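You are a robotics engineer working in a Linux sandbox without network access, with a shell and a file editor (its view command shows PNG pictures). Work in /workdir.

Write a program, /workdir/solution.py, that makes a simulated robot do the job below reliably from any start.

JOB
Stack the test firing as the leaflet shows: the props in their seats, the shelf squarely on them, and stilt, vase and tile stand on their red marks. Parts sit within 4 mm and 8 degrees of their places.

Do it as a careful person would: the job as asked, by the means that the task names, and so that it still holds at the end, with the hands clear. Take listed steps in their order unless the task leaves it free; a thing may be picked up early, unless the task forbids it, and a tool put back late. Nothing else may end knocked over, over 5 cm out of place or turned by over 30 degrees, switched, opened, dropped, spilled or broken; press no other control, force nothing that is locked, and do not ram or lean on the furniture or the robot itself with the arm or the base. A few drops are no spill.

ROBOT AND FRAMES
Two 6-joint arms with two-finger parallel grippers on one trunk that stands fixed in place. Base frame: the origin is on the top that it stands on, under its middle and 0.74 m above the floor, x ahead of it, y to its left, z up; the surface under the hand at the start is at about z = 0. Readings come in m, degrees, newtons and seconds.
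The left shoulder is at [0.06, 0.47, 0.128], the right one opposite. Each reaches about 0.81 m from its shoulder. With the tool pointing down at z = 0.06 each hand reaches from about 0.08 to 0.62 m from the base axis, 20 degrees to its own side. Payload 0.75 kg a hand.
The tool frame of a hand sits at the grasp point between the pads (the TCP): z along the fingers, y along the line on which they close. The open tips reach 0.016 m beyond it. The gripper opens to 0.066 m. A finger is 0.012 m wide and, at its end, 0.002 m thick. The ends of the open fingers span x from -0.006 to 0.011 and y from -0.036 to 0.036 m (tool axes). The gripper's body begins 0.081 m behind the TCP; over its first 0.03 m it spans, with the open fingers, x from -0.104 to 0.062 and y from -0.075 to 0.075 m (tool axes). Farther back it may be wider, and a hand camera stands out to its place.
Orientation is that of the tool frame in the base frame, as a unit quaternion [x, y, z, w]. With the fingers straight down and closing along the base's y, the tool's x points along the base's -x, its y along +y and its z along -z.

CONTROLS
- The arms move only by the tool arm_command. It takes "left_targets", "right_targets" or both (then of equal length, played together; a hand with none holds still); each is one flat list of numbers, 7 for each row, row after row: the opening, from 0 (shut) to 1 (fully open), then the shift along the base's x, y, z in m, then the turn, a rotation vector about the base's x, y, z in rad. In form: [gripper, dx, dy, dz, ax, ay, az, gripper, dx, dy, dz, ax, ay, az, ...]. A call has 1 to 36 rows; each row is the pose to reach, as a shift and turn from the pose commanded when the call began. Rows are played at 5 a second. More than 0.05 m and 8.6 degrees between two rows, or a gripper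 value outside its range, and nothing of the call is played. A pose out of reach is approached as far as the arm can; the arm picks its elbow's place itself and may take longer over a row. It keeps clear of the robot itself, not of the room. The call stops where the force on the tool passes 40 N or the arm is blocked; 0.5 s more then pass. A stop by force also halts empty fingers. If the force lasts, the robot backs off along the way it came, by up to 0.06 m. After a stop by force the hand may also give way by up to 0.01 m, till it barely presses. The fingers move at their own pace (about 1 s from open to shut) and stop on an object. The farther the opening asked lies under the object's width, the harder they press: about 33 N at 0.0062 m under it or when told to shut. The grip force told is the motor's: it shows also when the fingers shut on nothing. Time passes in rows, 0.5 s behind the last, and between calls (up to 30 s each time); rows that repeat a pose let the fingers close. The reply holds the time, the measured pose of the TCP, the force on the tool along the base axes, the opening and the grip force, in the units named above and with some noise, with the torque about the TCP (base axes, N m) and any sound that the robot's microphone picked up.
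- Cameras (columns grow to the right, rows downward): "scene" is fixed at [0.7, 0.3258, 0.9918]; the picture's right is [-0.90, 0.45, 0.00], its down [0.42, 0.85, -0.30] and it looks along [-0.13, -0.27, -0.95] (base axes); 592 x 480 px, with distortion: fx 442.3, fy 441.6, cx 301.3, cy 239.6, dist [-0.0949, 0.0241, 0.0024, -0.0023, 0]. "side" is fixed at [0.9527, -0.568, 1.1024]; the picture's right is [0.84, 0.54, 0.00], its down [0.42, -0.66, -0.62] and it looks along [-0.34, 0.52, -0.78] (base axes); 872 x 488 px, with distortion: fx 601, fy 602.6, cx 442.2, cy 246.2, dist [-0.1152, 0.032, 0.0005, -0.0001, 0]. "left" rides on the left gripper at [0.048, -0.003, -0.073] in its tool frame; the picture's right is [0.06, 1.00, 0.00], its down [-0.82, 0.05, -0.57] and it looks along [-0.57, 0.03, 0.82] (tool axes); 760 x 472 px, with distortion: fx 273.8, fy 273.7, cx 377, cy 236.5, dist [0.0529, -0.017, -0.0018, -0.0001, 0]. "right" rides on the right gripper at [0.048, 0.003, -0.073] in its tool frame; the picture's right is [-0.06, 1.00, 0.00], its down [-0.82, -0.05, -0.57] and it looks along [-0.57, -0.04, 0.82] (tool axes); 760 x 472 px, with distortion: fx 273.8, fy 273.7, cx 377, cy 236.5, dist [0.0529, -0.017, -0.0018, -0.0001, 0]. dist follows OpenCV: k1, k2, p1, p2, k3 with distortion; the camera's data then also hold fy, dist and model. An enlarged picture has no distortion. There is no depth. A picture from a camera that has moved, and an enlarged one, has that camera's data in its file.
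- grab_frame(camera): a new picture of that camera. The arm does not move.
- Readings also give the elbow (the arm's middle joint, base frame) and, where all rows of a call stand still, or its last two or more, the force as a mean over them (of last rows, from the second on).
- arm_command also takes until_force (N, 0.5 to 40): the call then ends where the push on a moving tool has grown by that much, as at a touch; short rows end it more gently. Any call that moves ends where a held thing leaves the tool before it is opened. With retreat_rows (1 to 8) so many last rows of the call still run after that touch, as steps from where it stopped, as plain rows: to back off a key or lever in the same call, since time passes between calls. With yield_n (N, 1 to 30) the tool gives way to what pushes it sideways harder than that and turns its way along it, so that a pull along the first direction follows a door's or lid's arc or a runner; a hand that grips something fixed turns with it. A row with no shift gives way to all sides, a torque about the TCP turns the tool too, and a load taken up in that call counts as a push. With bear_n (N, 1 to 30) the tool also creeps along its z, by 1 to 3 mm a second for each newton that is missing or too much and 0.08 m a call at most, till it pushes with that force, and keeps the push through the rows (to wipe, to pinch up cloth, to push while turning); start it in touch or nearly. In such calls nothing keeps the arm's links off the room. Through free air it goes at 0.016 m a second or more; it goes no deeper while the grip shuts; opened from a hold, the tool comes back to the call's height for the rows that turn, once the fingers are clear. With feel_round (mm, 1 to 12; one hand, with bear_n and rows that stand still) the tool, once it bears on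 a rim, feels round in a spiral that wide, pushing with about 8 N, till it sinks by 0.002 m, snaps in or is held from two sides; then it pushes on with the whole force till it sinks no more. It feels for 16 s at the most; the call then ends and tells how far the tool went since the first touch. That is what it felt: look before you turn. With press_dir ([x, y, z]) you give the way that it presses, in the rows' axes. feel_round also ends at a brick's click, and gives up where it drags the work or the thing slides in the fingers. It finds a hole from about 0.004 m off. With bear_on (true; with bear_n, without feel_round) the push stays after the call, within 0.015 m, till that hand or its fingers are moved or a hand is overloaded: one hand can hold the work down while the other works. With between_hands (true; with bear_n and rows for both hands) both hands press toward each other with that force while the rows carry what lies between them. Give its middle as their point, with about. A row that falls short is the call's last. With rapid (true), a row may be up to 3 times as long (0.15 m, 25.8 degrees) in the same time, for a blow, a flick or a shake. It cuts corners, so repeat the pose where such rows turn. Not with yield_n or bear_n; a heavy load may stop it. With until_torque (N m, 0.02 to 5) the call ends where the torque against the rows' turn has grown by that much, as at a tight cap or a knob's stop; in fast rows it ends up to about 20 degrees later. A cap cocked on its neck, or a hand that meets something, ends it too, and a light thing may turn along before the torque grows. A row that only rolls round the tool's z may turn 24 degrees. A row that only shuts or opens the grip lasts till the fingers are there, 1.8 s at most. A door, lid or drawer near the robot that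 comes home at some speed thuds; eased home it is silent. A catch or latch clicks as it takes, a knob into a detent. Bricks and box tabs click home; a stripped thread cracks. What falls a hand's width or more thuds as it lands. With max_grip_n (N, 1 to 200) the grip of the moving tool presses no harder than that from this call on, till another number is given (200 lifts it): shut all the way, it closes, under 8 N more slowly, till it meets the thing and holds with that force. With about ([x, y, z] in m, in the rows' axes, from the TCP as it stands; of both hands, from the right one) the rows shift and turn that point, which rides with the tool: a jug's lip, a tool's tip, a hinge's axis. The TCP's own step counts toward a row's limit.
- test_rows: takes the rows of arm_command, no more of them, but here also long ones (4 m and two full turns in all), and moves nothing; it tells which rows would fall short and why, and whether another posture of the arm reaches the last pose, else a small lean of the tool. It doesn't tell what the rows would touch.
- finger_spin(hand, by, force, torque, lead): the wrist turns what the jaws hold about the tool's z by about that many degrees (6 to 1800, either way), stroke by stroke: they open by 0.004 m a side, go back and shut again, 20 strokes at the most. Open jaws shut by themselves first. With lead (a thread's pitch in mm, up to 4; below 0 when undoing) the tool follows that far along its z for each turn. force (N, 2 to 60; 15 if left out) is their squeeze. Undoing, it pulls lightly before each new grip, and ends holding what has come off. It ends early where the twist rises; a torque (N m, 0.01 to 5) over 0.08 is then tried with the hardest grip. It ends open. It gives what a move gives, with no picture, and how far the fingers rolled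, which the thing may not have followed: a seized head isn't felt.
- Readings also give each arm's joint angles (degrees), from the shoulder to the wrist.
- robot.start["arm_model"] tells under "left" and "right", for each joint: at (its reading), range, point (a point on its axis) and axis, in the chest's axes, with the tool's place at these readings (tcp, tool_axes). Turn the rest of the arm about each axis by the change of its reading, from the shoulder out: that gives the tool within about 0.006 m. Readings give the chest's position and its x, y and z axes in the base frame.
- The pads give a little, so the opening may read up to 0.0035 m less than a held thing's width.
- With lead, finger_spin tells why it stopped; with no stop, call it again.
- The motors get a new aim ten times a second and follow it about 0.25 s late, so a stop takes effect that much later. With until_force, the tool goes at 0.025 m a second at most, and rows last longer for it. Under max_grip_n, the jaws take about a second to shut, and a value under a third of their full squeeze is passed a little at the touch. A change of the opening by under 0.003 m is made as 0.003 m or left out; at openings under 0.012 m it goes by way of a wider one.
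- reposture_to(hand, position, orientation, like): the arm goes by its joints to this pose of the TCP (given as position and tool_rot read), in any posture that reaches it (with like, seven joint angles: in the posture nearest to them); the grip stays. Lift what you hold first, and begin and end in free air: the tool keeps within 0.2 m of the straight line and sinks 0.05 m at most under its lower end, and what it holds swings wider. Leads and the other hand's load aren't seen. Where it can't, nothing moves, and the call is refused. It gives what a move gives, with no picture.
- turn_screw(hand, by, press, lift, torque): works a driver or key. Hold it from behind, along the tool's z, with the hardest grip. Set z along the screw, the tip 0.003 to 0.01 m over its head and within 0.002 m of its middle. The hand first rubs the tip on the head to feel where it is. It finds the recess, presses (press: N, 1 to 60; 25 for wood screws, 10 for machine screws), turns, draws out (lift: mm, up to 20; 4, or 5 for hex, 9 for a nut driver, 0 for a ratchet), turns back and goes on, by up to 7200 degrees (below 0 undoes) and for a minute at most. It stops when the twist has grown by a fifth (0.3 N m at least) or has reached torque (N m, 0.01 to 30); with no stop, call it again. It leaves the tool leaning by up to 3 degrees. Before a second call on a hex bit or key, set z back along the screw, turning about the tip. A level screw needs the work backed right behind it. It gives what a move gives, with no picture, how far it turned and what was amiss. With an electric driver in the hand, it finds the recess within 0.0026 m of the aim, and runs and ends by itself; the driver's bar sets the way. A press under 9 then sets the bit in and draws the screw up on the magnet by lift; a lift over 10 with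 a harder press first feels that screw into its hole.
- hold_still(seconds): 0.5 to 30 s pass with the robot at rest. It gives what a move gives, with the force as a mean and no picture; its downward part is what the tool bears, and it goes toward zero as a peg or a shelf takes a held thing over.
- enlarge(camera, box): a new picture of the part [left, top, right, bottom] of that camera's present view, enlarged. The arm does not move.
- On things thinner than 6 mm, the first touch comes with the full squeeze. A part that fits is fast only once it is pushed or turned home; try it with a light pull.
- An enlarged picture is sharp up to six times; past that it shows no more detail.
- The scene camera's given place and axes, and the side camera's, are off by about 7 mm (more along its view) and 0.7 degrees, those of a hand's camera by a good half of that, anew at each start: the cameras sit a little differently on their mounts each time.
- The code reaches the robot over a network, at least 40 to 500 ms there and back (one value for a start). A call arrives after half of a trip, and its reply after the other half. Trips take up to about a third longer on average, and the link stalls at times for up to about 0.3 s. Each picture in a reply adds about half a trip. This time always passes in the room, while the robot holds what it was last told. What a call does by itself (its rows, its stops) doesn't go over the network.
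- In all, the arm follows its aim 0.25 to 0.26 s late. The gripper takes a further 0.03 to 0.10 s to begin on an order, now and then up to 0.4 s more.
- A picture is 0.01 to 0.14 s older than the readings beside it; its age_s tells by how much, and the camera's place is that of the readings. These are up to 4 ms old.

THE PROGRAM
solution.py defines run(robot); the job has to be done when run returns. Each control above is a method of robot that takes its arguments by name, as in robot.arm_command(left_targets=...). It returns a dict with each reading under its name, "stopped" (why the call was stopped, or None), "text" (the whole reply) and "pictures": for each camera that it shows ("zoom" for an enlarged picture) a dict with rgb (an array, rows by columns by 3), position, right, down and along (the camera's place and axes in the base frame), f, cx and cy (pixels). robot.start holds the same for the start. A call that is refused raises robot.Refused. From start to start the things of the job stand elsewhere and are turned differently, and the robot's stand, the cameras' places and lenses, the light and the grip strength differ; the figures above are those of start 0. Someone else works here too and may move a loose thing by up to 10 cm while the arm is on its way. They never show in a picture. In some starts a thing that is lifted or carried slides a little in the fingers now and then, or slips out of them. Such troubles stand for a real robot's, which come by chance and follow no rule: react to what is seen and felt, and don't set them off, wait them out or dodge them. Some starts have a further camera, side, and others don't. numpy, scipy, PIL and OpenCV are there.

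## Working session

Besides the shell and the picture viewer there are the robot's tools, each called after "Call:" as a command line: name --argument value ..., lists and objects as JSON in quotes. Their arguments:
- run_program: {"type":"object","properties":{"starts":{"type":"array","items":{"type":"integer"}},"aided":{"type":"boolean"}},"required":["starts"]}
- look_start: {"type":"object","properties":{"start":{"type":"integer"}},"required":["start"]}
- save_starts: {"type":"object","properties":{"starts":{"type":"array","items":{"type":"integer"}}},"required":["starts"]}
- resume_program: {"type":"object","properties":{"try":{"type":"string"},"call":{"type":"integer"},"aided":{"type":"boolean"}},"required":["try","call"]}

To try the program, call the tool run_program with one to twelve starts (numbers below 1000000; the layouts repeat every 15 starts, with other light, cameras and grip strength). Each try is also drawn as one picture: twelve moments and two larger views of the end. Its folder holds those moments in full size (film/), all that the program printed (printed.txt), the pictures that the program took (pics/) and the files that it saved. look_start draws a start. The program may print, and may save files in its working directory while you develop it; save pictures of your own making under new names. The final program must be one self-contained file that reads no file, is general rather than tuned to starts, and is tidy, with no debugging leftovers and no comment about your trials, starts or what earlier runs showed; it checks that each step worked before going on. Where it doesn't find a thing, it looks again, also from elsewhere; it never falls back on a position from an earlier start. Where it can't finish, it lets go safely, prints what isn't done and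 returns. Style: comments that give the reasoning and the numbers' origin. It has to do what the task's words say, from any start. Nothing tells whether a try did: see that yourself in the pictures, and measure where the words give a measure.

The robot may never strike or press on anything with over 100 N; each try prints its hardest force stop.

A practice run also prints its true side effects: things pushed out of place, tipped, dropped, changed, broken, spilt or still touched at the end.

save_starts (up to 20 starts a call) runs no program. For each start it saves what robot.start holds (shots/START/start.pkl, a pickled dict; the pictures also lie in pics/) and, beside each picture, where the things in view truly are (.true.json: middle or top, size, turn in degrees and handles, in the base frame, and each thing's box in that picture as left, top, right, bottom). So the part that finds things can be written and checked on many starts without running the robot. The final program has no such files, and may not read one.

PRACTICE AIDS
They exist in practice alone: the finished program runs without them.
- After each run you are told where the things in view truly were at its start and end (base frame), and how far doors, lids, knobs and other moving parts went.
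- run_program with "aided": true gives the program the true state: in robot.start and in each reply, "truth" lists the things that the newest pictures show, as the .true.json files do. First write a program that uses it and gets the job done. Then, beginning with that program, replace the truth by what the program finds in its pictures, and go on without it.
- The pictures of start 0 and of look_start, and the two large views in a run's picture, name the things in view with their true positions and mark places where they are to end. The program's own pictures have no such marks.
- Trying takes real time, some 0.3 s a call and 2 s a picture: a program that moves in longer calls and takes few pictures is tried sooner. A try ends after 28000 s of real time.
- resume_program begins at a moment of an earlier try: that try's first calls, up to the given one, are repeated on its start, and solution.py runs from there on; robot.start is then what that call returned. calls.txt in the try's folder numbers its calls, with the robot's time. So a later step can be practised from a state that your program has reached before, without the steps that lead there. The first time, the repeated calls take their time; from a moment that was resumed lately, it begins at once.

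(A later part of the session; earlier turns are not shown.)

```bash
cd /workdir; cat src/g_scene.py src/h_job.py
```

```text
# ---------------------------------------------------------------------------
# The bench: where everything stands, found in the scene camera's pictures.
# ---------------------------------------------------------------------------
# Tall things come first, since they may hide a bit of the low ones.
PARTS = ["vase", "prop", "prop", "prop", "shelf", "bowl",
         "green tile", "blue tile", "stand", "stilt"]
SCENE_DOUBT = doubt(7, 10, 0.7, 0.7)  # of the camera's given place, as the task tells
FOUND, ROUGHLY_FOUND = doubt(8, 0.05, 0.05, 12), doubt(30, 0.05, 0.05, 8)
FOUND_LYING = doubt(8, 1, 4, 12)
# Enlarged views are this wide: one for finding parts, one for setting them.
WIDE_VIEW, CLOSE_VIEW = 0.42, 0.25


def at(bearer, place):
    return bearer.T @ pose(np.array(place) * MM)


def shows(view, point):
    point = apply(inv(view.camera), point)
    return point[2] > 0 and view.picture.holds(view.picture.pixels(point), 4)


def cells(top, size):
    """Poses on a top, in a grid of about that size."""
    lines = [np.linspace(low, high, 2 * int(np.ceil((high - low) / size)) + 1)[1::2]
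             for low, high in zip(top.shape.low[:2], top.shape.high[:2])]
    return [top.T @ pose((x, y, TOPS[top.name] * MM)) for x, y in itertools.product(*lines)]


def candidates(name, poses, ground, view_of, size, blur):
    """Where a shape's outline shows within a cell's size of the poses, the likeliest first."""
    found = []
    for T in poses:
        guess = Thing(name, T)
        view = view_of(guess.middle)
        if view:
            scale = view.picture.f[0] / norm(guess.middle - view.camera[:3, 3])
            shrink = int(np.clip(blur * scale, 1, 4))
            edges = Edges(view, view.camera, [ground, guess], [guess], 3 * shrink)
            found += [(score, slid(view.picture, view.camera, guess, shift)) for score, shift
                      in edges.best_shifts(view.camera, 0.72 * size * scale, shrink, 2)]
    distinct = []
    for _, T in sorted(found, key=lambda pair: -pair[0])[:80]:
        if all(norm(T[:3, 3] - other[:3, 3]) > 6 * MM for other in distinct):
            distinct.append(T)
    return distinct


class Bench:
    def __init__(self, robot):
        self.robot, self.things = robot, [Thing("table", pose())]
        self.camera, self.whole, self.zooms = None, None, []

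    def named(self, *names):
        return [thing for thing in self.things if thing.name in names]

    def besides(self, thing):
        return [other for other in self.things if other is not thing]

    @property
    def watched(self):
        """The things whose shapes and places are known well enough to steer by."""
        return self.named("board", "slab", *PARTS)

    @property
    def missing(self):
        present = collections.Counter(thing.name for thing in self.things)
        return list((collections.Counter(PARTS) - present).elements())

    def covered(self, thing):
        """Whether a standing part has another one right over it."""
        above = thing.middle + np.outer(np.arange(5, 80, 5) * MM, UP)
        others = [other for other in self.besides(thing) if not other.rides]
        return thing.name in PARTS and not thing.rides and clearance(above, 0, others, 0) < 0

    def sites(self, name, *bearers):
        """Where a part may sit on or in something, rather than stand on a top."""
        places = {"prop": [("slab", seat) for seat in SEATS],
                  "bowl": [("stilt", BOWL_REST)],
                  "shelf": [("board", SHELF_STORE), ("slab", SHELF_REST)]}.get(name, [])
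        if name in SLOTS:
            places = [("board", slot) for slot in RACK_SLOTS]
            places += [("stand", slot) for slot in SLOTS.values()]
        return [at(thing, place) for bearer, place in places for thing in self.named(bearer)
                if bearer in bearers or not bearers]

    def depth_at(self, T, part):
        """How deep a part at a pose is sunk into what bears it."""
        line = T[:3, 3] + np.outer(np.arange(0.5, 20) * MM, UP)
        return MM * sum(clearance(point[None], 0, self.besides(part)) < 0 for point in line)

    def spots_for(self, part, *tops):
        """Where a part can be put down for a while; tiles and shelf have their own places."""
        if part.name not in ("shelf", *SLOTS):
            return free_spots(part, self.named(*tops), self.besides(part))
        others = [other for other in self.named("leaflet", *PARTS) if other is not part]
        shifts = SHELF_PLAY if part.name == "shelf" else [(0, 0, 0)]
        spots = [T @ pose(np.array(shift) * MM) for T in self.sites(part.name, "board")
                 for shift in shifts]
        return [T for T in spots if clearance(apply(T, part.shape.skin), 0, others) > 3 * MM]

    # -- Views --------------------------------------------------------------
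    def whole_view(self, point):
        view = View(self.whole, self.camera, FIXED)
        return view if shows(view, point) else None

    def box_round(self, point, width):
        point, size = apply(inv(self.camera), point), self.whole.size
        box = np.minimum(size / size[0] * width * self.whole.f[0] / point[2], size).astype(int)
        corner = np.clip(self.whole.pixels(point) - box / 2, 0, size - box).astype(int)
        return np.r_[corner, corner + box]

    def enlarged(self, box, cov):
        reply = self.robot.enlarge(camera="scene", box=box.tolist())
        return View(Picture(reply["pictures"]["zoom"]), self.camera, cov)

    def wide_view(self, point):
        """An enlarged view with the point well inside; one of this survey, if it will do."""
        if not self.whole_view(point):
            return None
        box = self.box_round(point, WIDE_VIEW)
        for other, view in self.zooms:
            if (np.abs(other - box)[:2] < 0.3 * (box[2:] - box[:2])).all():
                return view
        self.zooms.append((box, self.enlarged(box, FIXED)))
        return self.zooms[-1][1]

    def close_view(self, point):
        return self.enlarged(self.box_round(point, CLOSE_VIEW), doubt(0.5, 0.01, 0.001, 0.001))

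    # -- Finding ------------------------------------------------------------
    def survey(self):
        """Check each thing at its place, and search for those that are not there."""
        self.whole = Picture(self.robot.grab_frame(camera="scene")["pictures"]["scene"])
        self.zooms = []
        if not self.named("slab"):
            self.find_kiln()
        self.find_leaflet()
        # A part that fell may now hide another, so it is sought before the rest are checked.
        for name in self.missing:
            self.search(name, self.wide_view)
        for part in self.confirm():
            if not self.admit(self.best_of(part.name, [part.T], self.wide_view), CLEAR_MATCH):
                self.search(part.name, self.wide_view)

    def confirm(self):
        """Fit the parts that show at their places; take the others off the list."""
        parts = [part for part in self.named(*PARTS) if not (part.rides or self.covered(part))]
        stack = at(self.named("slab")[0], (0, 0, 70))[:3, 3]
        stacked = [part for part in parts if norm(part.p - stack) < 0.1]
        close = stacked and self.close_view(stack)
        views = {part: close if part in stacked else self.wide_view(part.middle) for part in parts}
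        fits = {id(view): Fit([view], self.things, self.things[1:3] + parts, NEAR)
                for view in {id(view): view for view in views.values() if view}.values()}
        lost = []
        for part, view in views.items():
            twin = view and fits[id(view)].seen[part]
            if twin and twin.in_sight:
                part.T = twin.T
            elif not twin or twin.points >= 20:
                lost.append(part)
        self.things = [thing for thing in self.things if thing not in lost]
        return lost

    def find_kiln(self):
        """Find the slab by its outline, and the board under it. Their known sizes
        then tell the camera's true height and slant."""
        self.camera, table = self.whole.told, self.things[0]
        view = View(self.whole, self.camera, FIXED)
        dark = Thing("board", pose(), shape=Shape().block(999, 999, 0, 12, "board", "board").done())
        poses = [spun(shifted(T, SLAB_PLACE[2] * MM * UP), yaw * DEG)
                 for T in cells(table, 0.25) for yaw in range(0, 180, 10)]
        found, fits = candidates("slab", poses, dark, self.whole_view, 0.25, 8 * MM), []
        for T, yaw in itertools.product(found[:3], (0, np.pi)):
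            slab = Thing("slab", spun(T, yaw), FOUND)
            slab = Fit([view], [dark, slab], [slab], FAR[2:]).seen[slab]
            board = Thing("board", at(slab, -SLAB_PLACE), FOUND)
            fits.append(Fit([view._replace(cov=SCENE_DOUBT)], [table, board, slab],
                            [board, slab], FAR[2:]))
        fit = max(fits, key=lambda fit: fit.share, default=None)
        if not fit or fit.share < CLEAR_MATCH:
            raise Trouble("the board with the slab is not in sight")
        self.camera, (_, board, slab) = fit.camera, fit.seen.values()
        views = [self.wide_view(at(board, (0, y, 12))[:3, 3]) for y in (0, -220, 220)]
        fit = Fit([view for view in views if view], [table, board, slab], [board, slab], NEAR)
        self.things += [Thing(thing.name, fit.seen[thing].T) for thing in (board, slab)]

    def find_leaflet(self):
        """The leaflet is only in the arms' way. It faces the board, within 60 degrees."""
        def best_of(poses):
            return self.best_of("leaflet", poses, self.whole_view, ROUGHLY_FOUND)

        table, board = self.things[:2]
        before = self.named("leaflet")
        self.things = [thing for thing in self.things if thing not in before]
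        leaflet = best_of([thing.T for thing in before])
        if leaflet.share < SURE_MATCH:
            poses = [spun(T, yaw * DEG) @ pose(R=LEAFLET_SLANT) for T in cells(table, 0.12)
                     if board.distances(T[None, :3, 3]) > 0 for yaw in range(-60, 61, 6)]
            found = candidates("leaflet", poses, table, self.whole_view, 0.12, 10 * MM)
            leaflet = best_of(found[:5] + [thing.T for thing in before])
        self.things += [Thing("leaflet", leaflet.T)] if leaflet.share >= CLEAR_MATCH else before

    def best_of(self, name, poses, view_of, spread=None):
        """The thing, fitted from the one of the poses that ends in the best match."""
        def vacant(thing):
            return clearance(thing.middle[None], 0, self.named(*PARTS)) > 0

        best = Thing(name, pose())
        for guess in (Thing(name, T, spread) for T in poses):
            if spread is None:
                guess.doubt = FOUND if guess.upright else FOUND_LYING
            view = vacant(guess) and view_of(guess.middle)
            if view and best.share < 0.9:
                twin = Fit([view], self.things + [guess], [guess], FAR[1:]).seen[guess]
                if (twin.in_sight and twin.share > best.share and vacant(twin)
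                        and (name not in PARTS or has_its_colour(view, self.things, twin))):
                    best = twin
        return best

    def admit(self, part, least):
        if part.share >= least:
            self.things.append(Thing(part.name, part.T, STANDING if part.upright else LYING))
        return part.share >= least

    def guesses(self, name, view_of):
        """Batches of poses for a part: its sites; then on each top square, askew or fallen."""
        def rests_on(top, T):
            foot = np.r_[Thing(name, T).middle[:2], at(top, (0, 0, TOPS[top.name]))[2, 3]]
            return (top.distances([foot - MM * UP]) < 0
                    and clearance((foot + MM * UP)[None], 0, self.named(*TOPS)) > 0)

        turns = [pose(R=rot_z(yaw * DEG)) for yaw in range(0, 360, 15)]
        yield self.sites(name)
        if name == "shelf":  # nothing keeps it in the middle of its rests or props
            poses = [T @ stance for T in self.sites(name) for stance in turns[:12]]
            yield candidates(name, poses, self.named("board")[0], view_of, 0.1, 3 * MM)[:4]
        stances = [turns[:1], turns[1:round(SHAPES[name].period / (15 * DEG))],
                   [T @ fallen(name) for T in turns if name in FALLEN]]
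        for tops in (self.named("board", "slab", "shelf"), self.named("table")):
            for batch, top in itertools.product(stances, tops):
                poses = [T @ stance for T in cells(top, 0.1) for stance in batch]
                found = candidates(name, poses, top, view_of, 0.1, 1.5 * MM)
                yield [T for T in found if rests_on(top, T)][:8]

    def search(self, name, view_of):
        best = Thing(name, pose())
        for poses in self.guesses(name, view_of):
            if name == "shelf":  # only its marks tell its ends apart
                poses = [spun(T, yaw) for T in poses for yaw in (0, np.pi)]
            best = max(best, self.best_of(name, poses, view_of), key=lambda part: part.share)
            if best.share >= SURE_MATCH:
                break
        self.admit(best, FAIR_MATCH)


# ---------------------------------------------------------------------------
# Carrying a part from one place to another.
# ---------------------------------------------------------------------------
LET_GO = doubt(2, 1.5, 2.5, 2.5)  # how far a part may move as the fingers open
LEVEL = np.array([1, 1, 0, 1, 1, 1])  # leaves the height out of a step
SHALLOW = 6 * MM  # a recess less deep than this is within the doubt of a seen height
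RIM_ASIDE = 7 * MM  # well beyond the 2 mm from which a prop's bevel leads it in
# If a part misses its recess though it looks well aimed, the aim itself is a little off.
ASIDES = np.r_[np.zeros((3, 2)), circle(1.2, n=4)[[1, 3, 0, 2]], circle(2.2, n=4)[[1, 3, 0, 2]]] * MM


def rested(thing, goal):
    """The thing's pose at the goal's height and lean, turned as near to it as looks the same."""
    period = thing.shape.period
    off = wrap(yaw_of(thing.T @ inv(goal)), period) if period else 0
    return pose((*thing.p[:2], goal[2, 3]), rot_z(off) @ goal[:3, :3])


class Carry:
    """One part's trip in one hand. Goals are functions, as they move with what is seen.

    A wary carry is given up as soon as any other part is missed at its place.
    """

    def __init__(self, trip, wary):
        self.trip, self.wary = trip, wary
        self.hand, self.thing, self.grip = trip.hand, trip.thing, trip.grip
        self.bench, self.start = self.hand.bench, trip.thing.T

    def run(self, goal, proper=None):
        """Carry the part to its goal, or failing that, back to where it was."""
        def as_held(place):
            return place and (lambda: place() @ self.trip.put @ inv(self.trip.take))

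        try:
            self.take()
            self.put(as_held(goal), as_held(proper))
        except Trouble:
            self.hand.failures[self.grip.key] += 1
            self.give_back()
            raise

    @property
    def gripping(self):
< truncated lines 301-324 >
...s()

        hand.set_fingers(grip.opening)
        near = hand.joints_for(target(STAND_OFF))
        if hand.safe_lift(near) > 15 * MM:
            hand.travel(hand.raised(near, hand.safe_lift(near)))
            hand.look()
            self.check_others()
        hand.travel(hand.joints_for(target(STAND_OFF)))
        look()
        if strain(hand, [target(0), shifted(target(0), HOVER * UP)]) == np.inf:
            raise Trouble(f"the {thing.name} is farther off than the {hand.name} arm reckoned")
        hand.close_in(target(STAND_OFF), 3 * MM)
        way_back = hand.tool
        try:
            hand.close_in(target(12 * MM), 2 * MM)
            look()
            hand.close_in(target(0), 1.2 * MM)
            hand.set_fingers(0)
            self.check_grip()
            # The fingers have centred it. It still rests on its top, which fixes its pose best.
            across = hand.tool[:3, 1] * (1, 1, 0)
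            thing.T = shifted(thing.T, across * (across @ (hand.tool - target(0))[:3, 3]))
            look()
        except Trouble:
            hand.set_fingers(grip.opening)
            hand.slide(way_back)
            raise
        self.start = thing.T
        hand.hold(thing)
        hand.slide(shifted(hand.tool, HOVER * UP))
        self.check_grip()

    # -- Putting ------------------------------------------------------------
    def over(self, goal, height):
        """The tool's pose that holds the part at a height over a goal."""
        return shifted(goal(), height * UP) @ inv(self.hand.grasp)

    def miss(self, goal):
        """Look, and tell how far the held part is from a goal."""
        self.check_grip()
        self.hand.look(from_above=True)
        self.check_others()
        return step_between(goal(), self.thing.T)

    def lower(self, goal, aim, enough, aside=(0, 0)):
        """Go down toward a height. Press on while the part is too high and still yields."""
        hand, heights = self.hand, []
        hand.slide(shifted(self.over(goal, aim), (*aside, 0)), 4 * MM, free=False)
        for count in range(3):
            heights.append((hand.tool @ hand.grasp)[2, 3] - goal()[2, 3])
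            if heights[-1] < enough or count == 2 and heights[-2] - heights[-1] < 0.5 * MM:
                return
            hand.press(2.5 * MM)

    def line_up(self, goal, depth):
        """Hover well aimed. Each try ends with a way down, so the joints' friction is alike."""
        for _ in range(6):
            self.hand.slide(self.over(goal, depth + 7 * MM))
            if size_of(self.miss(goal) * LEVEL) < 1.5 * MM:
                return
            self.hand.slide(self.over(goal, depth + 15 * MM))
        raise Trouble(f"the {self.thing.name} cannot be lined up with its place")

    def touch_down(self, goal, depth):
        """Lower the part again and again, till it is seen to be at its place or in its recess.

        A prop that is let go on the rim of its seat falls over, and its height is
        seen too roughly to tell. So it first touches the rim on purpose, and counts
        as seated only when both it and the hand have come clearly lower than there.
        """
        hand, lead, shallow = self.hand, np.zeros(2), 0 < depth < SHALLOW
        aim = -2.5 * MM if depth < SHALLOW else depth - 4 * MM

        def touch(enough, aside):
            self.lower(goal, aim, enough, aside)
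            return self.miss(goal), np.array([hand.tool[2, 3], self.thing.p[2]])

        for count, aside in enumerate(ASIDES * (depth > 0)):
            if shallow and count % 4 == 0:
                _, on_rim = touch(np.inf, RIM_ASIDE * hand.tool[:2, 1])
                hand.slide(self.over(goal, depth + 15 * MM))
            self.line_up(goal, depth)
            miss, heights = touch(max(aim, 0) + 1 * MM, aside + lead)
            if shallow:
                done = miss[2] < 0.6 * depth < (on_rim - heights).min()
            elif depth:
                done = miss[2] < depth - 3 * MM
            else:
                done = miss[2] < 3 * MM and size_of(miss * LEVEL) < (1.3 + 0.3 * count) * MM
            if done:
                return
            lead -= np.clip(0.5 * (miss[:2] - aside), -1 * MM, 1 * MM)
            hand.slide(self.over(goal, depth + 15 * MM))
        raise Trouble(f"the {self.thing.name} does not go to its place")

    def put(self, goal, proper=None):
        """Set the part at a goal. A bearer that gives way is led back to the `proper` one."""
        hand, depth = self.hand, self.bench.depth_at(goal(), self.thing)
        hand.travel(hand.joints_for(self.over(goal, max(HOVER, depth + 15 * MM))))
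        self.miss(goal)
        self.touch_down(goal, depth)
        for _ in range(4 * int(depth >= SHALLOW)):
            # A tile hangs just over its slot's floor, so that it cannot press the stand fast.
            self.lower(proper or goal, 2 * MM, 4.5 * MM)
            self.miss(goal)
            if not proper or norm(step_between(goal(), proper())[:2]) < 1.4 * MM:
                break
        self.let_go(goal())

    def let_go(self, goal):
        hand, thing = self.hand, self.thing
        hand.set_fingers(self.grip.opening)
        hand.hold(None)
        thing.T, thing.doubt = rested(thing, goal), LET_GO
        try:
            hand.slide(backed(hand.tool, STAND_OFF))
            hand.look(thing)
        finally:
            thing.T = rested(thing, goal)
            thing.doubt = STANDING if thing.upright else LYING

    def give_back(self):
        """Free the hand: put the part back, or at least set it down. One that fell is sought anew."""
        hand, self.wary = self.hand, False
        for _ in range(2):
            with contextlib.suppress(Trouble):
                if hand.held and self.gripping:
                    hand.slide(shifted(hand.tool, HOVER * UP))
                    self.put(lambda: self.start)
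        if hand.held:
            with contextlib.suppress(Trouble):
                if hand.width > 2 * MM:
                    hand.sink_till_touch()
            hand.hold(None)
            self.bench.things.remove(self.thing)
            hand.set_fingers(self.grip.opening)
            hand.slide(backed(hand.tool, STAND_OFF))


# ---------------------------------------------------------------------------
# The job.
# ---------------------------------------------------------------------------
Step = collections.namedtuple("Step", "name bearer place")
# The seat that lies across the bowl from the props is filled first, while the
# other two still leave room for the hand; the same goes for the farther slot.
STEPS = [Step("stilt", "slab", STILT_MARK),
         Step("bowl", "stilt", BOWL_REST),
         *[Step("prop", "slab", SEATS[k]) for k in (2, 0, 1)],
         Step("shelf", "slab", SHELF_REST),
         Step("vase", "shelf", VASE_MARK),
         Step("stand", "shelf", STAND_MARK),
         *[Step(name, "stand", SLOTS[name]) for name in ("green tile", "blue tile")]]
# The task allows 4 mm and 8 degrees; the pictures may err by a quarter of that.
ALLOWED, AIMED_AT = (4 * MM, 8 * DEG), (2.8 * MM, 6 * DEG)
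RELAY_COST = 1.0  # of putting a part down on its way, on top of the two trips
MOST_TRIES = 10  # at any one step
# Points on the board to look at (mm; y toward the hand's own side).
FIRST_SIGHTS = [(-10, 40), (10, 170), (40, 100)]
MORE_SIGHTS = [(-70, 250), (70, 250), (70, 60), (-70, 60)]


class Job:
    def __init__(self, robot):
        self.bench = Bench(robot)
        self.hands = [Hand(robot, name, self.bench) for name in ("left", "right")]
        self.unprepared, self.tries = list(self.hands), collections.Counter()

    def run(self):
        """Look at everything, do the first step that is not done, and so on."""
        step = None
        while self.tries[step] < MOST_TRIES:
            try:
                step = None
                self.take_stock()
                step = next(iter(self.steps_left()), None)
                if not step:
                    return
                self.do(step)
            except Trouble as trouble:
                print(f"Looking again, since {trouble}.")
            self.tries[step] += 1
        with contextlib.suppress(Trouble):
            self.take_stock()
        for step in self.steps_left():
            print(f"Not done: the {step.name} on the {step.bearer}.")

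    # -- What is done -------------------------------------------------------
    def goal(self, step):
        return at(self.bench.named(step.bearer)[0], step.place)

    def at_goal(self, step, tolerance=ALLOWED):
        """The part that sits at a step's goal, if there is one."""
        for part in self.bench.named(step.name) if self.bench.named(step.bearer) else []:
            goal = self.goal(step)
            askew = abs(step_between(goal, rested(part, goal))[5])
            if part.upright and norm(part.p - goal[:3, 3]) < tolerance[0] and askew < tolerance[1]:
                return part
        return None

    def steps_left(self):
        """A step is held to the stricter limit at first, and till the next one is done."""
        return [step for step, later in itertools.zip_longest(STEPS, STEPS[1:])
                for settled in [self.tries[step] >= 4 or later and self.at_goal(later)]
                if not self.at_goal(step, ALLOWED if settled else AIMED_AT)]

    # -- Looking ------------------------------------------------------------
    def take_stock(self):
        for hand in self.hands:
            if norm(hand.q - hand.home) > 0.1:
                hand.travel(hand.home)
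        self.bench.survey()
        while self.unprepared:
            hand = self.unprepared[0]
            hand.settle_aim()
            hand.find_mount()
            self.look_round(hand, FIRST_SIGHTS)
            self.unprepared.remove(hand)

    def look_round(self, hand, sights):
        """From well above, a hand learns its errors and looks for missing parts."""
        bench = self.bench
        for x, y in sights:
            point = at(bench.named("board")[0], (x, -hand.side * y, TOPS["board"]))[:3, 3]
            q = lookout(hand, point, bench.things)
            if q is None:
                continue
            hand.travel(q)
            if hand.mount_share < CLEAR_MATCH:
                hand.find_mount()
            fit = hand.look()
            view = View(fit.views[0].picture, fit.camera, FIXED)
            for name in bench.missing:
                bench.search(name, lambda point: view if shows(view, point) else None)
        hand.travel(hand.home)

    def parts_for(self, step):
        """The parts that a step can use, sought with the hands' cameras too if need be."""
        placed = [self.at_goal(other) for other in STEPS if other != step]
        for hand in [None, *self.hands]:
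            if hand:
                self.look_round(hand, MORE_SIGHTS)
            parts = [part for part in self.bench.named(step.name) if part not in placed]
            if parts:
                return parts
        raise Trouble(f"the {step.name} is nowhere in sight")

    # -- Doing --------------------------------------------------------------
    def do(self, step):
        """Make one trip toward a step: clear the way, bring the part nearer, or put it in place."""
        bench, hands, goal, parts = self.bench, self.hands, self.goal(step), self.parts_for(step)
        trip = min((best_trip(hands, part, part.T, goal, bench.besides(part)) for part in parts),
                   key=lambda trip: trip.cost)
        cost, part, spot = trip.cost, trip.thing, None
        # A prop's seat leaves the least room for error, so there a hard trip is avoided sooner.
        hard = RELAY_COST if step.name == "prop" else HARD_TRIP
        for near in sorted(parts, key=lambda part: norm(part.p - goal[:3, 3])):
            if cost > hard:
                spots, hard = bench.spots_for(near, "board", "slab"), HARD_TRIP
                relay = best_relay(hands, near, spots, goal, bench.besides(near))
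                if not part or relay[0] + RELAY_COST < cost:
                    (cost, trip, spot), part = relay, near
        below = [self.at_goal(earlier) for earlier in STEPS[:STEPS.index(step)]]
        loose = [other for other in bench.named(*PARTS) if other not in below]
        first = first_to_move(part, [part.T, goal], loose)
        if first is part and cost > HARD_TRIP:
            first = self.crowding(part, goal, loose)
        if first is not part:
            _, trip, spot = best_relay(hands, first, self.spots_aside(first, [part.T, goal]), None,
                                       bench.besides(first))
        if not (trip and trip.hand):
            raise Trouble(f"neither hand can move the {first.name} as needed")

        def proper():
            stand = at(bench.named("shelf")[0], STAND_MARK)
            return pose(apply(stand, np.array(step.place) * MM), self.goal(step)[:3, :3])

        carry = Carry(trip, wary=not self.tries[step])
        if spot is not None:
            carry.run(lambda: spot)
        else:
            carry.run(lambda: self.goal(step), proper if step.name in SLOTS else None)

    def crowding(self, part, goal, loose):
        """The loose neighbour that leaves the hand too little room; if none does, the part."""
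        def cost(T, *without):
            others = [other for other in self.bench.besides(part) if other not in without]
            return best_trip(self.hands, part, T, T, others).cost

        for T in (part.T, goal):
            now, skin = cost(T), apply(T, part.shape.skin)
            gaps = {other: clearance(skin, 0, [other], 80 * MM) for other in loose}
            for other in sorted(gaps, key=gaps.get) if now > EASY_TRIP else []:
                if (other is not part and gaps[other] < 80 * MM
                        and self.spots_aside(other, [part.T, goal])
                        and cost(T, other) + 2 * RELAY_COST < now):
                    return other
        return part

    def spots_aside(self, part, poses):
        """The spots that take a part farthest from some poses; a hand's width is enough."""
        def away(T):
            return min(part.shape.radius + 0.08, *(norm((T - other)[:2, 3]) for other in poses))

        spots = self.bench.spots_for(part, "board")
        least = max([away(part.T) + 5 * MM] + [away(T) - 10 * MM for T in spots])
        return [T for T in spots if away(T) >= least]


def first_to_move(part, poses, loose):
    """The part itself, or the topmost loose one that keeps it from leaving or taking the poses."""
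    room = np.vstack([apply(shifted(T, lift * UP), part.shape.skin)
                      for T in poses for lift in (3 * MM, HOVER)])
    for other in sorted(loose, key=lambda other: -other.middle[2]):
        if other is not part and clearance(room, 0, [other]) < 0:
            higher = [thing for thing in loose if thing.middle[2] > other.middle[2]]
            return first_to_move(other, [other.T], higher)
    return part


def run(robot):
    Job(robot).run()
```

```bash
cd /workdir; cat src/a_head.py src/f_plan.py; sed -n 36,66p src/h_job.py
```

```text
"""Stack the test firing as its leaflet shows.

The leaflet's order is: stilt on the slab's red ring, bowl on the stilt, three
props in their seats, shelf on the props, vase on the shelf's red ring, stand on
its red oblong, and the two tiles in the stand.

The arms are soft and their readings are off by degrees, while seats and slots
leave about a millimetre. So every move is steered by the hand's own camera,
which sees fingers, part and target in one picture.
"""
import collections
import contextlib
import functools
import itertools

import cv2
import numpy as np
from scipy.linalg import block_diag
from scipy.spatial.transform import Rotation

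MM = 1e-3
DEG = np.pi / 180
UP = np.array([0.0, 0.0, 1.0])


class Trouble(Exception):
    """A step did not go as planned, and the robot has to look again."""


# ---------------------------------------------------------------------------
# Poses are 4 x 4 matrices, in metres. A step is a shift and a rotation vector.
# ---------------------------------------------------------------------------
def pose(p=(0, 0, 0), R=None):
    T = np.eye(4)
    T[:3, 3] = p
    if R is not None:
        T[:3, :3] = R
    return T


def inv(T):
    return pose(-T[:3, :3].T @ T[:3, 3], T[:3, :3].T)


def apply(T, points):
    return np.asarray(points) @ T[:3, :3].T + T[:3, 3]


def turn(rotvec):
    return Rotation.from_rotvec(rotvec).as_matrix()


def rot_y(a):
    c, s = np.cos(a), np.sin(a)
    return np.array([[c, 0, s], [0, 1, 0], [-s, 0, c]])


def rot_z(a):
    c, s = np.cos(a), np.sin(a)
    return np.array([[c, -s, 0], [s, c, 0], [0, 0, 1]])


def nudged(T, step):
    """T shifted by step[:3] and turned about its own origin by step[3:]."""
    return pose(T[:3, 3] + step[:3], turn(step[3:]) @ T[:3, :3])


def step_between(A, B):
    """The step that nudges A onto B."""
    spin = Rotation.from_matrix(B[:3, :3] @ A[:3, :3].T).as_rotvec()
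    return np.r_[B[:3, 3] - A[:3, 3], spin]


def shifted(T, shift):
    return pose(T[:3, 3] + shift, T[:3, :3])


def spun(T, angle):
    """T turned about the vertical through its origin."""
    return pose(T[:3, 3], rot_z(angle) @ T[:3, :3])


def yaw_of(T):
    return np.arctan2(T[1, 0] - T[0, 1], T[0, 0] + T[1, 1])


def lean_of(T):
    return np.arccos(np.clip(T[2, 2], -1, 1))


def wrap(a, period=2 * np.pi):
    return (a + period / 2) % period - period / 2


def norm(v):
    return np.linalg.norm(v, axis=-1)


def doubt(across, up, lean, yaw):
    """The covariance of a step, from standard deviations in mm and degrees."""
    return np.diag([across * MM] * 2 + [up * MM] + [lean * DEG] * 2 + [yaw * DEG]) ** 2


# ---------------------------------------------------------------------------
# Planning: which hand takes a part, and how, so that both ends of its trip are
# within reach and leave room for the hand.
# ---------------------------------------------------------------------------
STAND_OFF = 35 * MM  # from here on the fingers go straight in, steered by the camera
HOVER = 22 * MM  # and from this height a part goes straight down
LONGEST_SPAN = FULL_REACH - 11 * MM  # leaves the elbow some 20 degrees of bend
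AMPLE_GAPS = np.array([8, 14]) * MM  # for the fingers, and for the arm that no camera sees
EASY_TRIP, HARD_TRIP = 4.0, 8.0  # costs with room and reach to spare, and with little of them
TILTS = range(-30, 91, 10)
# For each part: the point between the pads (mm), the hand's headings (degrees)
# and the part's width there. Props and tiles hang from above their middles; the
# shelf is taken by the bar between its two finger holes. A tile that lies flat
# is nipped by its edges, with the fingertips short of the top under it.
TILE_GRIPS = ([((0, y, 37), [90], 7) for y in (-4, 0, 4)]
              + [((x, 0, 38), [0], 26) for x in (0, -4)])
GRIPS = {
    "stilt": [((0, 0, 8), range(0, 120, 15), 42)],
    "bowl": [((0, 0, 25), [0], 57)],
    "prop": [((0, 0, 44), [0], 25)],
    "shelf": [((0, 0, 6), [0, 180], 24)],
    "vase": [((0, 0, 21), [0], 52.6)],
    "stand": [((0, y, 11), [90], 25.8) for y in (-24, -12, 0, 12, 24)],
    "blue tile": TILE_GRIPS,
    "green tile": TILE_GRIPS,
}
Grip = collections.namedtuple("Grip", "key T width opening cost")
Trip = collections.namedtuple("Trip", "cost thing hand grip take put")


def grips_on(thing):
    for point, headings, width in GRIPS[thing.name]:
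        for heading, tilt in itertools.product(headings, TILTS):
            R = hand_axes(heading * DEG, tilt * DEG)
            # A steep hand sees its target from above, and a grip over the middle
            # of a part is not twisted by its weight.
            cost = (tilt / 45) ** 2 + (point[1] / 25) ** 2 + (point[0] / 4) ** 2
            yield Grip((thing.name, point, heading, tilt), pose(np.array(point) * MM - R @ PAD, R),
                       width * MM, min((width + 18) * MM, FULL_OPENING), cost)


def alike_turns(shape):
    """The turns about the vertical that leave a shape as it was."""
    return [pose(R=rot_z(a)) for a in np.arange(0, 2 * np.pi - 1e-6, shape.period or 10 * DEG)]


def backed(tool, by):
    return tool @ pose((0, 0, -by))


def strain(hand, tools):
    """What the poses cost the arm: infinite out of its reach, high near its limits."""
    span = max(hand.span(T) for T in tools)
    if span > LONGEST_SPAN:
        return np.inf
    joints = np.array([hand.joints_for(T) for T in tools])
    spare = min((joints - JOINT_LOW).min(), (JOINT_HIGH - joints).min())
    if spare < 0:
        return np.inf
    return max(1 - (LONGEST_SPAN - span) / (25 * MM), 0) ** 2 + max(1 - spare / (10 * DEG), 0) ** 2


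def best_turn(hand, thing, at, grip, others):
    """(cost, turn) of the best way to hold a thing that stands at a pose."""
    there = thing.moved_to(at)
    options = []
    for spin in alike_turns(thing.shape):
        tool = at @ spin @ grip.T
        tools = [tool, backed(tool, STAND_OFF), shifted(tool, HOVER * UP)]
        # The fingers have to close level, which is not a given on a part that lies.
        if abs(tool[2, 1]) < np.sin(12 * DEG) and tool[2, 2] < np.sin(5 * DEG):
            options.append((strain(hand, tools) + 3 * abs(tool[2, 1]), spin, tools))
    best = (np.inf, None)
    for cost, spin, tools in sorted(options, key=lambda option: option[0]):
        if cost >= best[0]:
            break
        joints = [hand.joints_for(T) for T in tools]
        gaps = np.min([hand.gaps(q, grip.opening, others) for q in joints], 0)
        if min(*gaps, *hand.gaps(joints[0], grip.opening, [there])) > 1 * MM:
            sight = np.linspace((tools[0] @ hand.mount)[:3, 3], at[:3, 3] + 12 * MM * UP, 12)
            hidden = clearance(sight[:-3], 0, others, 8 * MM) < 8 * MM
            cost += 3 * (np.maximum(1 - gaps / AMPLE_GAPS, 0) ** 2).sum() + 2 * hidden
            best = min(best, (cost, spin), key=lambda option: option[0])
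    return best


def best_trip(hands, thing, start, goal, others):
    """The cheapest way for one hand to carry a thing from start to goal, if any."""
    best = Trip(np.inf, *[None] * 5)
    for grip in sorted(grips_on(thing), key=lambda grip: grip.cost):
        for hand in hands:
            cost, spins = grip.cost + 0.5 * hand.failures[grip.key] ** 2, []
            for at in (goal, start):
                if cost < best.cost:
                    more, spin = best_turn(hand, thing, at, grip, others)
                    cost += more
                    spins.append(spin)
            if cost < best.cost:
                best = Trip(cost, thing, hand, grip, *spins[::-1])
    return best


def free_spots(thing, tops, others):
    """Upright poses on the tops that leave room round the thing, and miss the seats."""
    reach = norm(thing.shape.points[:, :2]).max()
    foot = at_height(circle(reach + 15 * MM, n=12), 4 * MM)
    spots = []
    for top in tops:
        half = top.shape.high[:2] - reach - 10 * MM
        for xy in itertools.product(*(np.arange(-h, h, 15 * MM) for h in half)):
            T = top.T @ pose((*xy, TOPS[top.name] * MM))
            to_seat = norm(np.array(SEATS)[:, :2] * MM - xy).min() if top.name == "slab" else np.inf
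            if (to_seat > reach + 20 * MM and clearance(apply(T, foot), 0, others) > 0
                    and clearance(apply(T, [(0, 0, reach + 21 * MM)]), reach, others) > 20 * MM):
                spots.append(T)
    return spots


def best_relay(hands, thing, spots, goal, others):
    """(cost, first trip, spot) for putting a thing down, and taking it on to a goal, if any.

    Spots between the arms come first, as both can reach them; then those near the thing.
    """
    def farthest(spot):
        return max(norm(spot[:2, 3] - hand.shoulder[:2]) for hand in hands)

    best = (np.inf, None, None)
    for order in (farthest, lambda spot: norm(spot[:3, 3] - thing.p)):
        for spot in sorted(spots, key=order)[:24:1 + 2 * (len(spots) > 8)]:
            first = best_trip(hands, thing, thing.T, spot, others)
            cost = first.cost
            if cost < best[0] and goal is not None:
                cost += best_trip(hands, thing, spot, goal, others).cost
            best = min(best, (cost, first, spot), key=lambda option: option[0])
        if best[0] < EASY_TRIP:
            break
    return best


def lookout(hand, point, things):
    """A posture with room all round that looks at a point, the picture's width along y."""
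    x, y, _ = point - hand.shoulder
    for back, tilt in itertools.product((0.22, 0.26, 0.3), (20, 30, 10, 40, 0, -10)):
        lean = turn(np.array([y, -x, 0]) / np.hypot(x, y) * tilt * DEG)
        tool = backed(pose(point, lean @ hand_axes(0, 0)), back)
        q = hand.joints_for(tool)
        if strain(hand, [tool]) == 0 and hand.gaps(q, FULL_OPENING, things).min() > 29 * MM:
            return q
    return None


            self.take()
            self.put(as_held(goal), as_held(proper))
        except Trouble:
            self.hand.failures[self.grip.key] += 1
            self.give_back()
            raise

    @property
    def gripping(self):
        # The pads give, and a round part that has slid is held short of its widest.
        return 0.75 * self.grip.width - 1.5 * MM < self.hand.width < self.grip.width + 3 * MM

    def check_grip(self):
        if not self.gripping:
            raise Trouble(f"the {self.thing.name} is not between the fingers")

    def check_others(self):
        for other in self.bench.named(*PARTS):
            if self.wary and other.gone and not (other.rides or self.bench.covered(other)):
                raise Trouble(f"the {other.name} is not where it was")

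    # -- Taking -------------------------------------------------------------
    def take(self):
        hand, thing, grip = self.hand, self.thing, self.grip

        def target(back):
            return backed(thing.T @ self.trip.take @ grip.T, back)

        def look():
            hand.look(thing)
            if not thing.in_sight:
```

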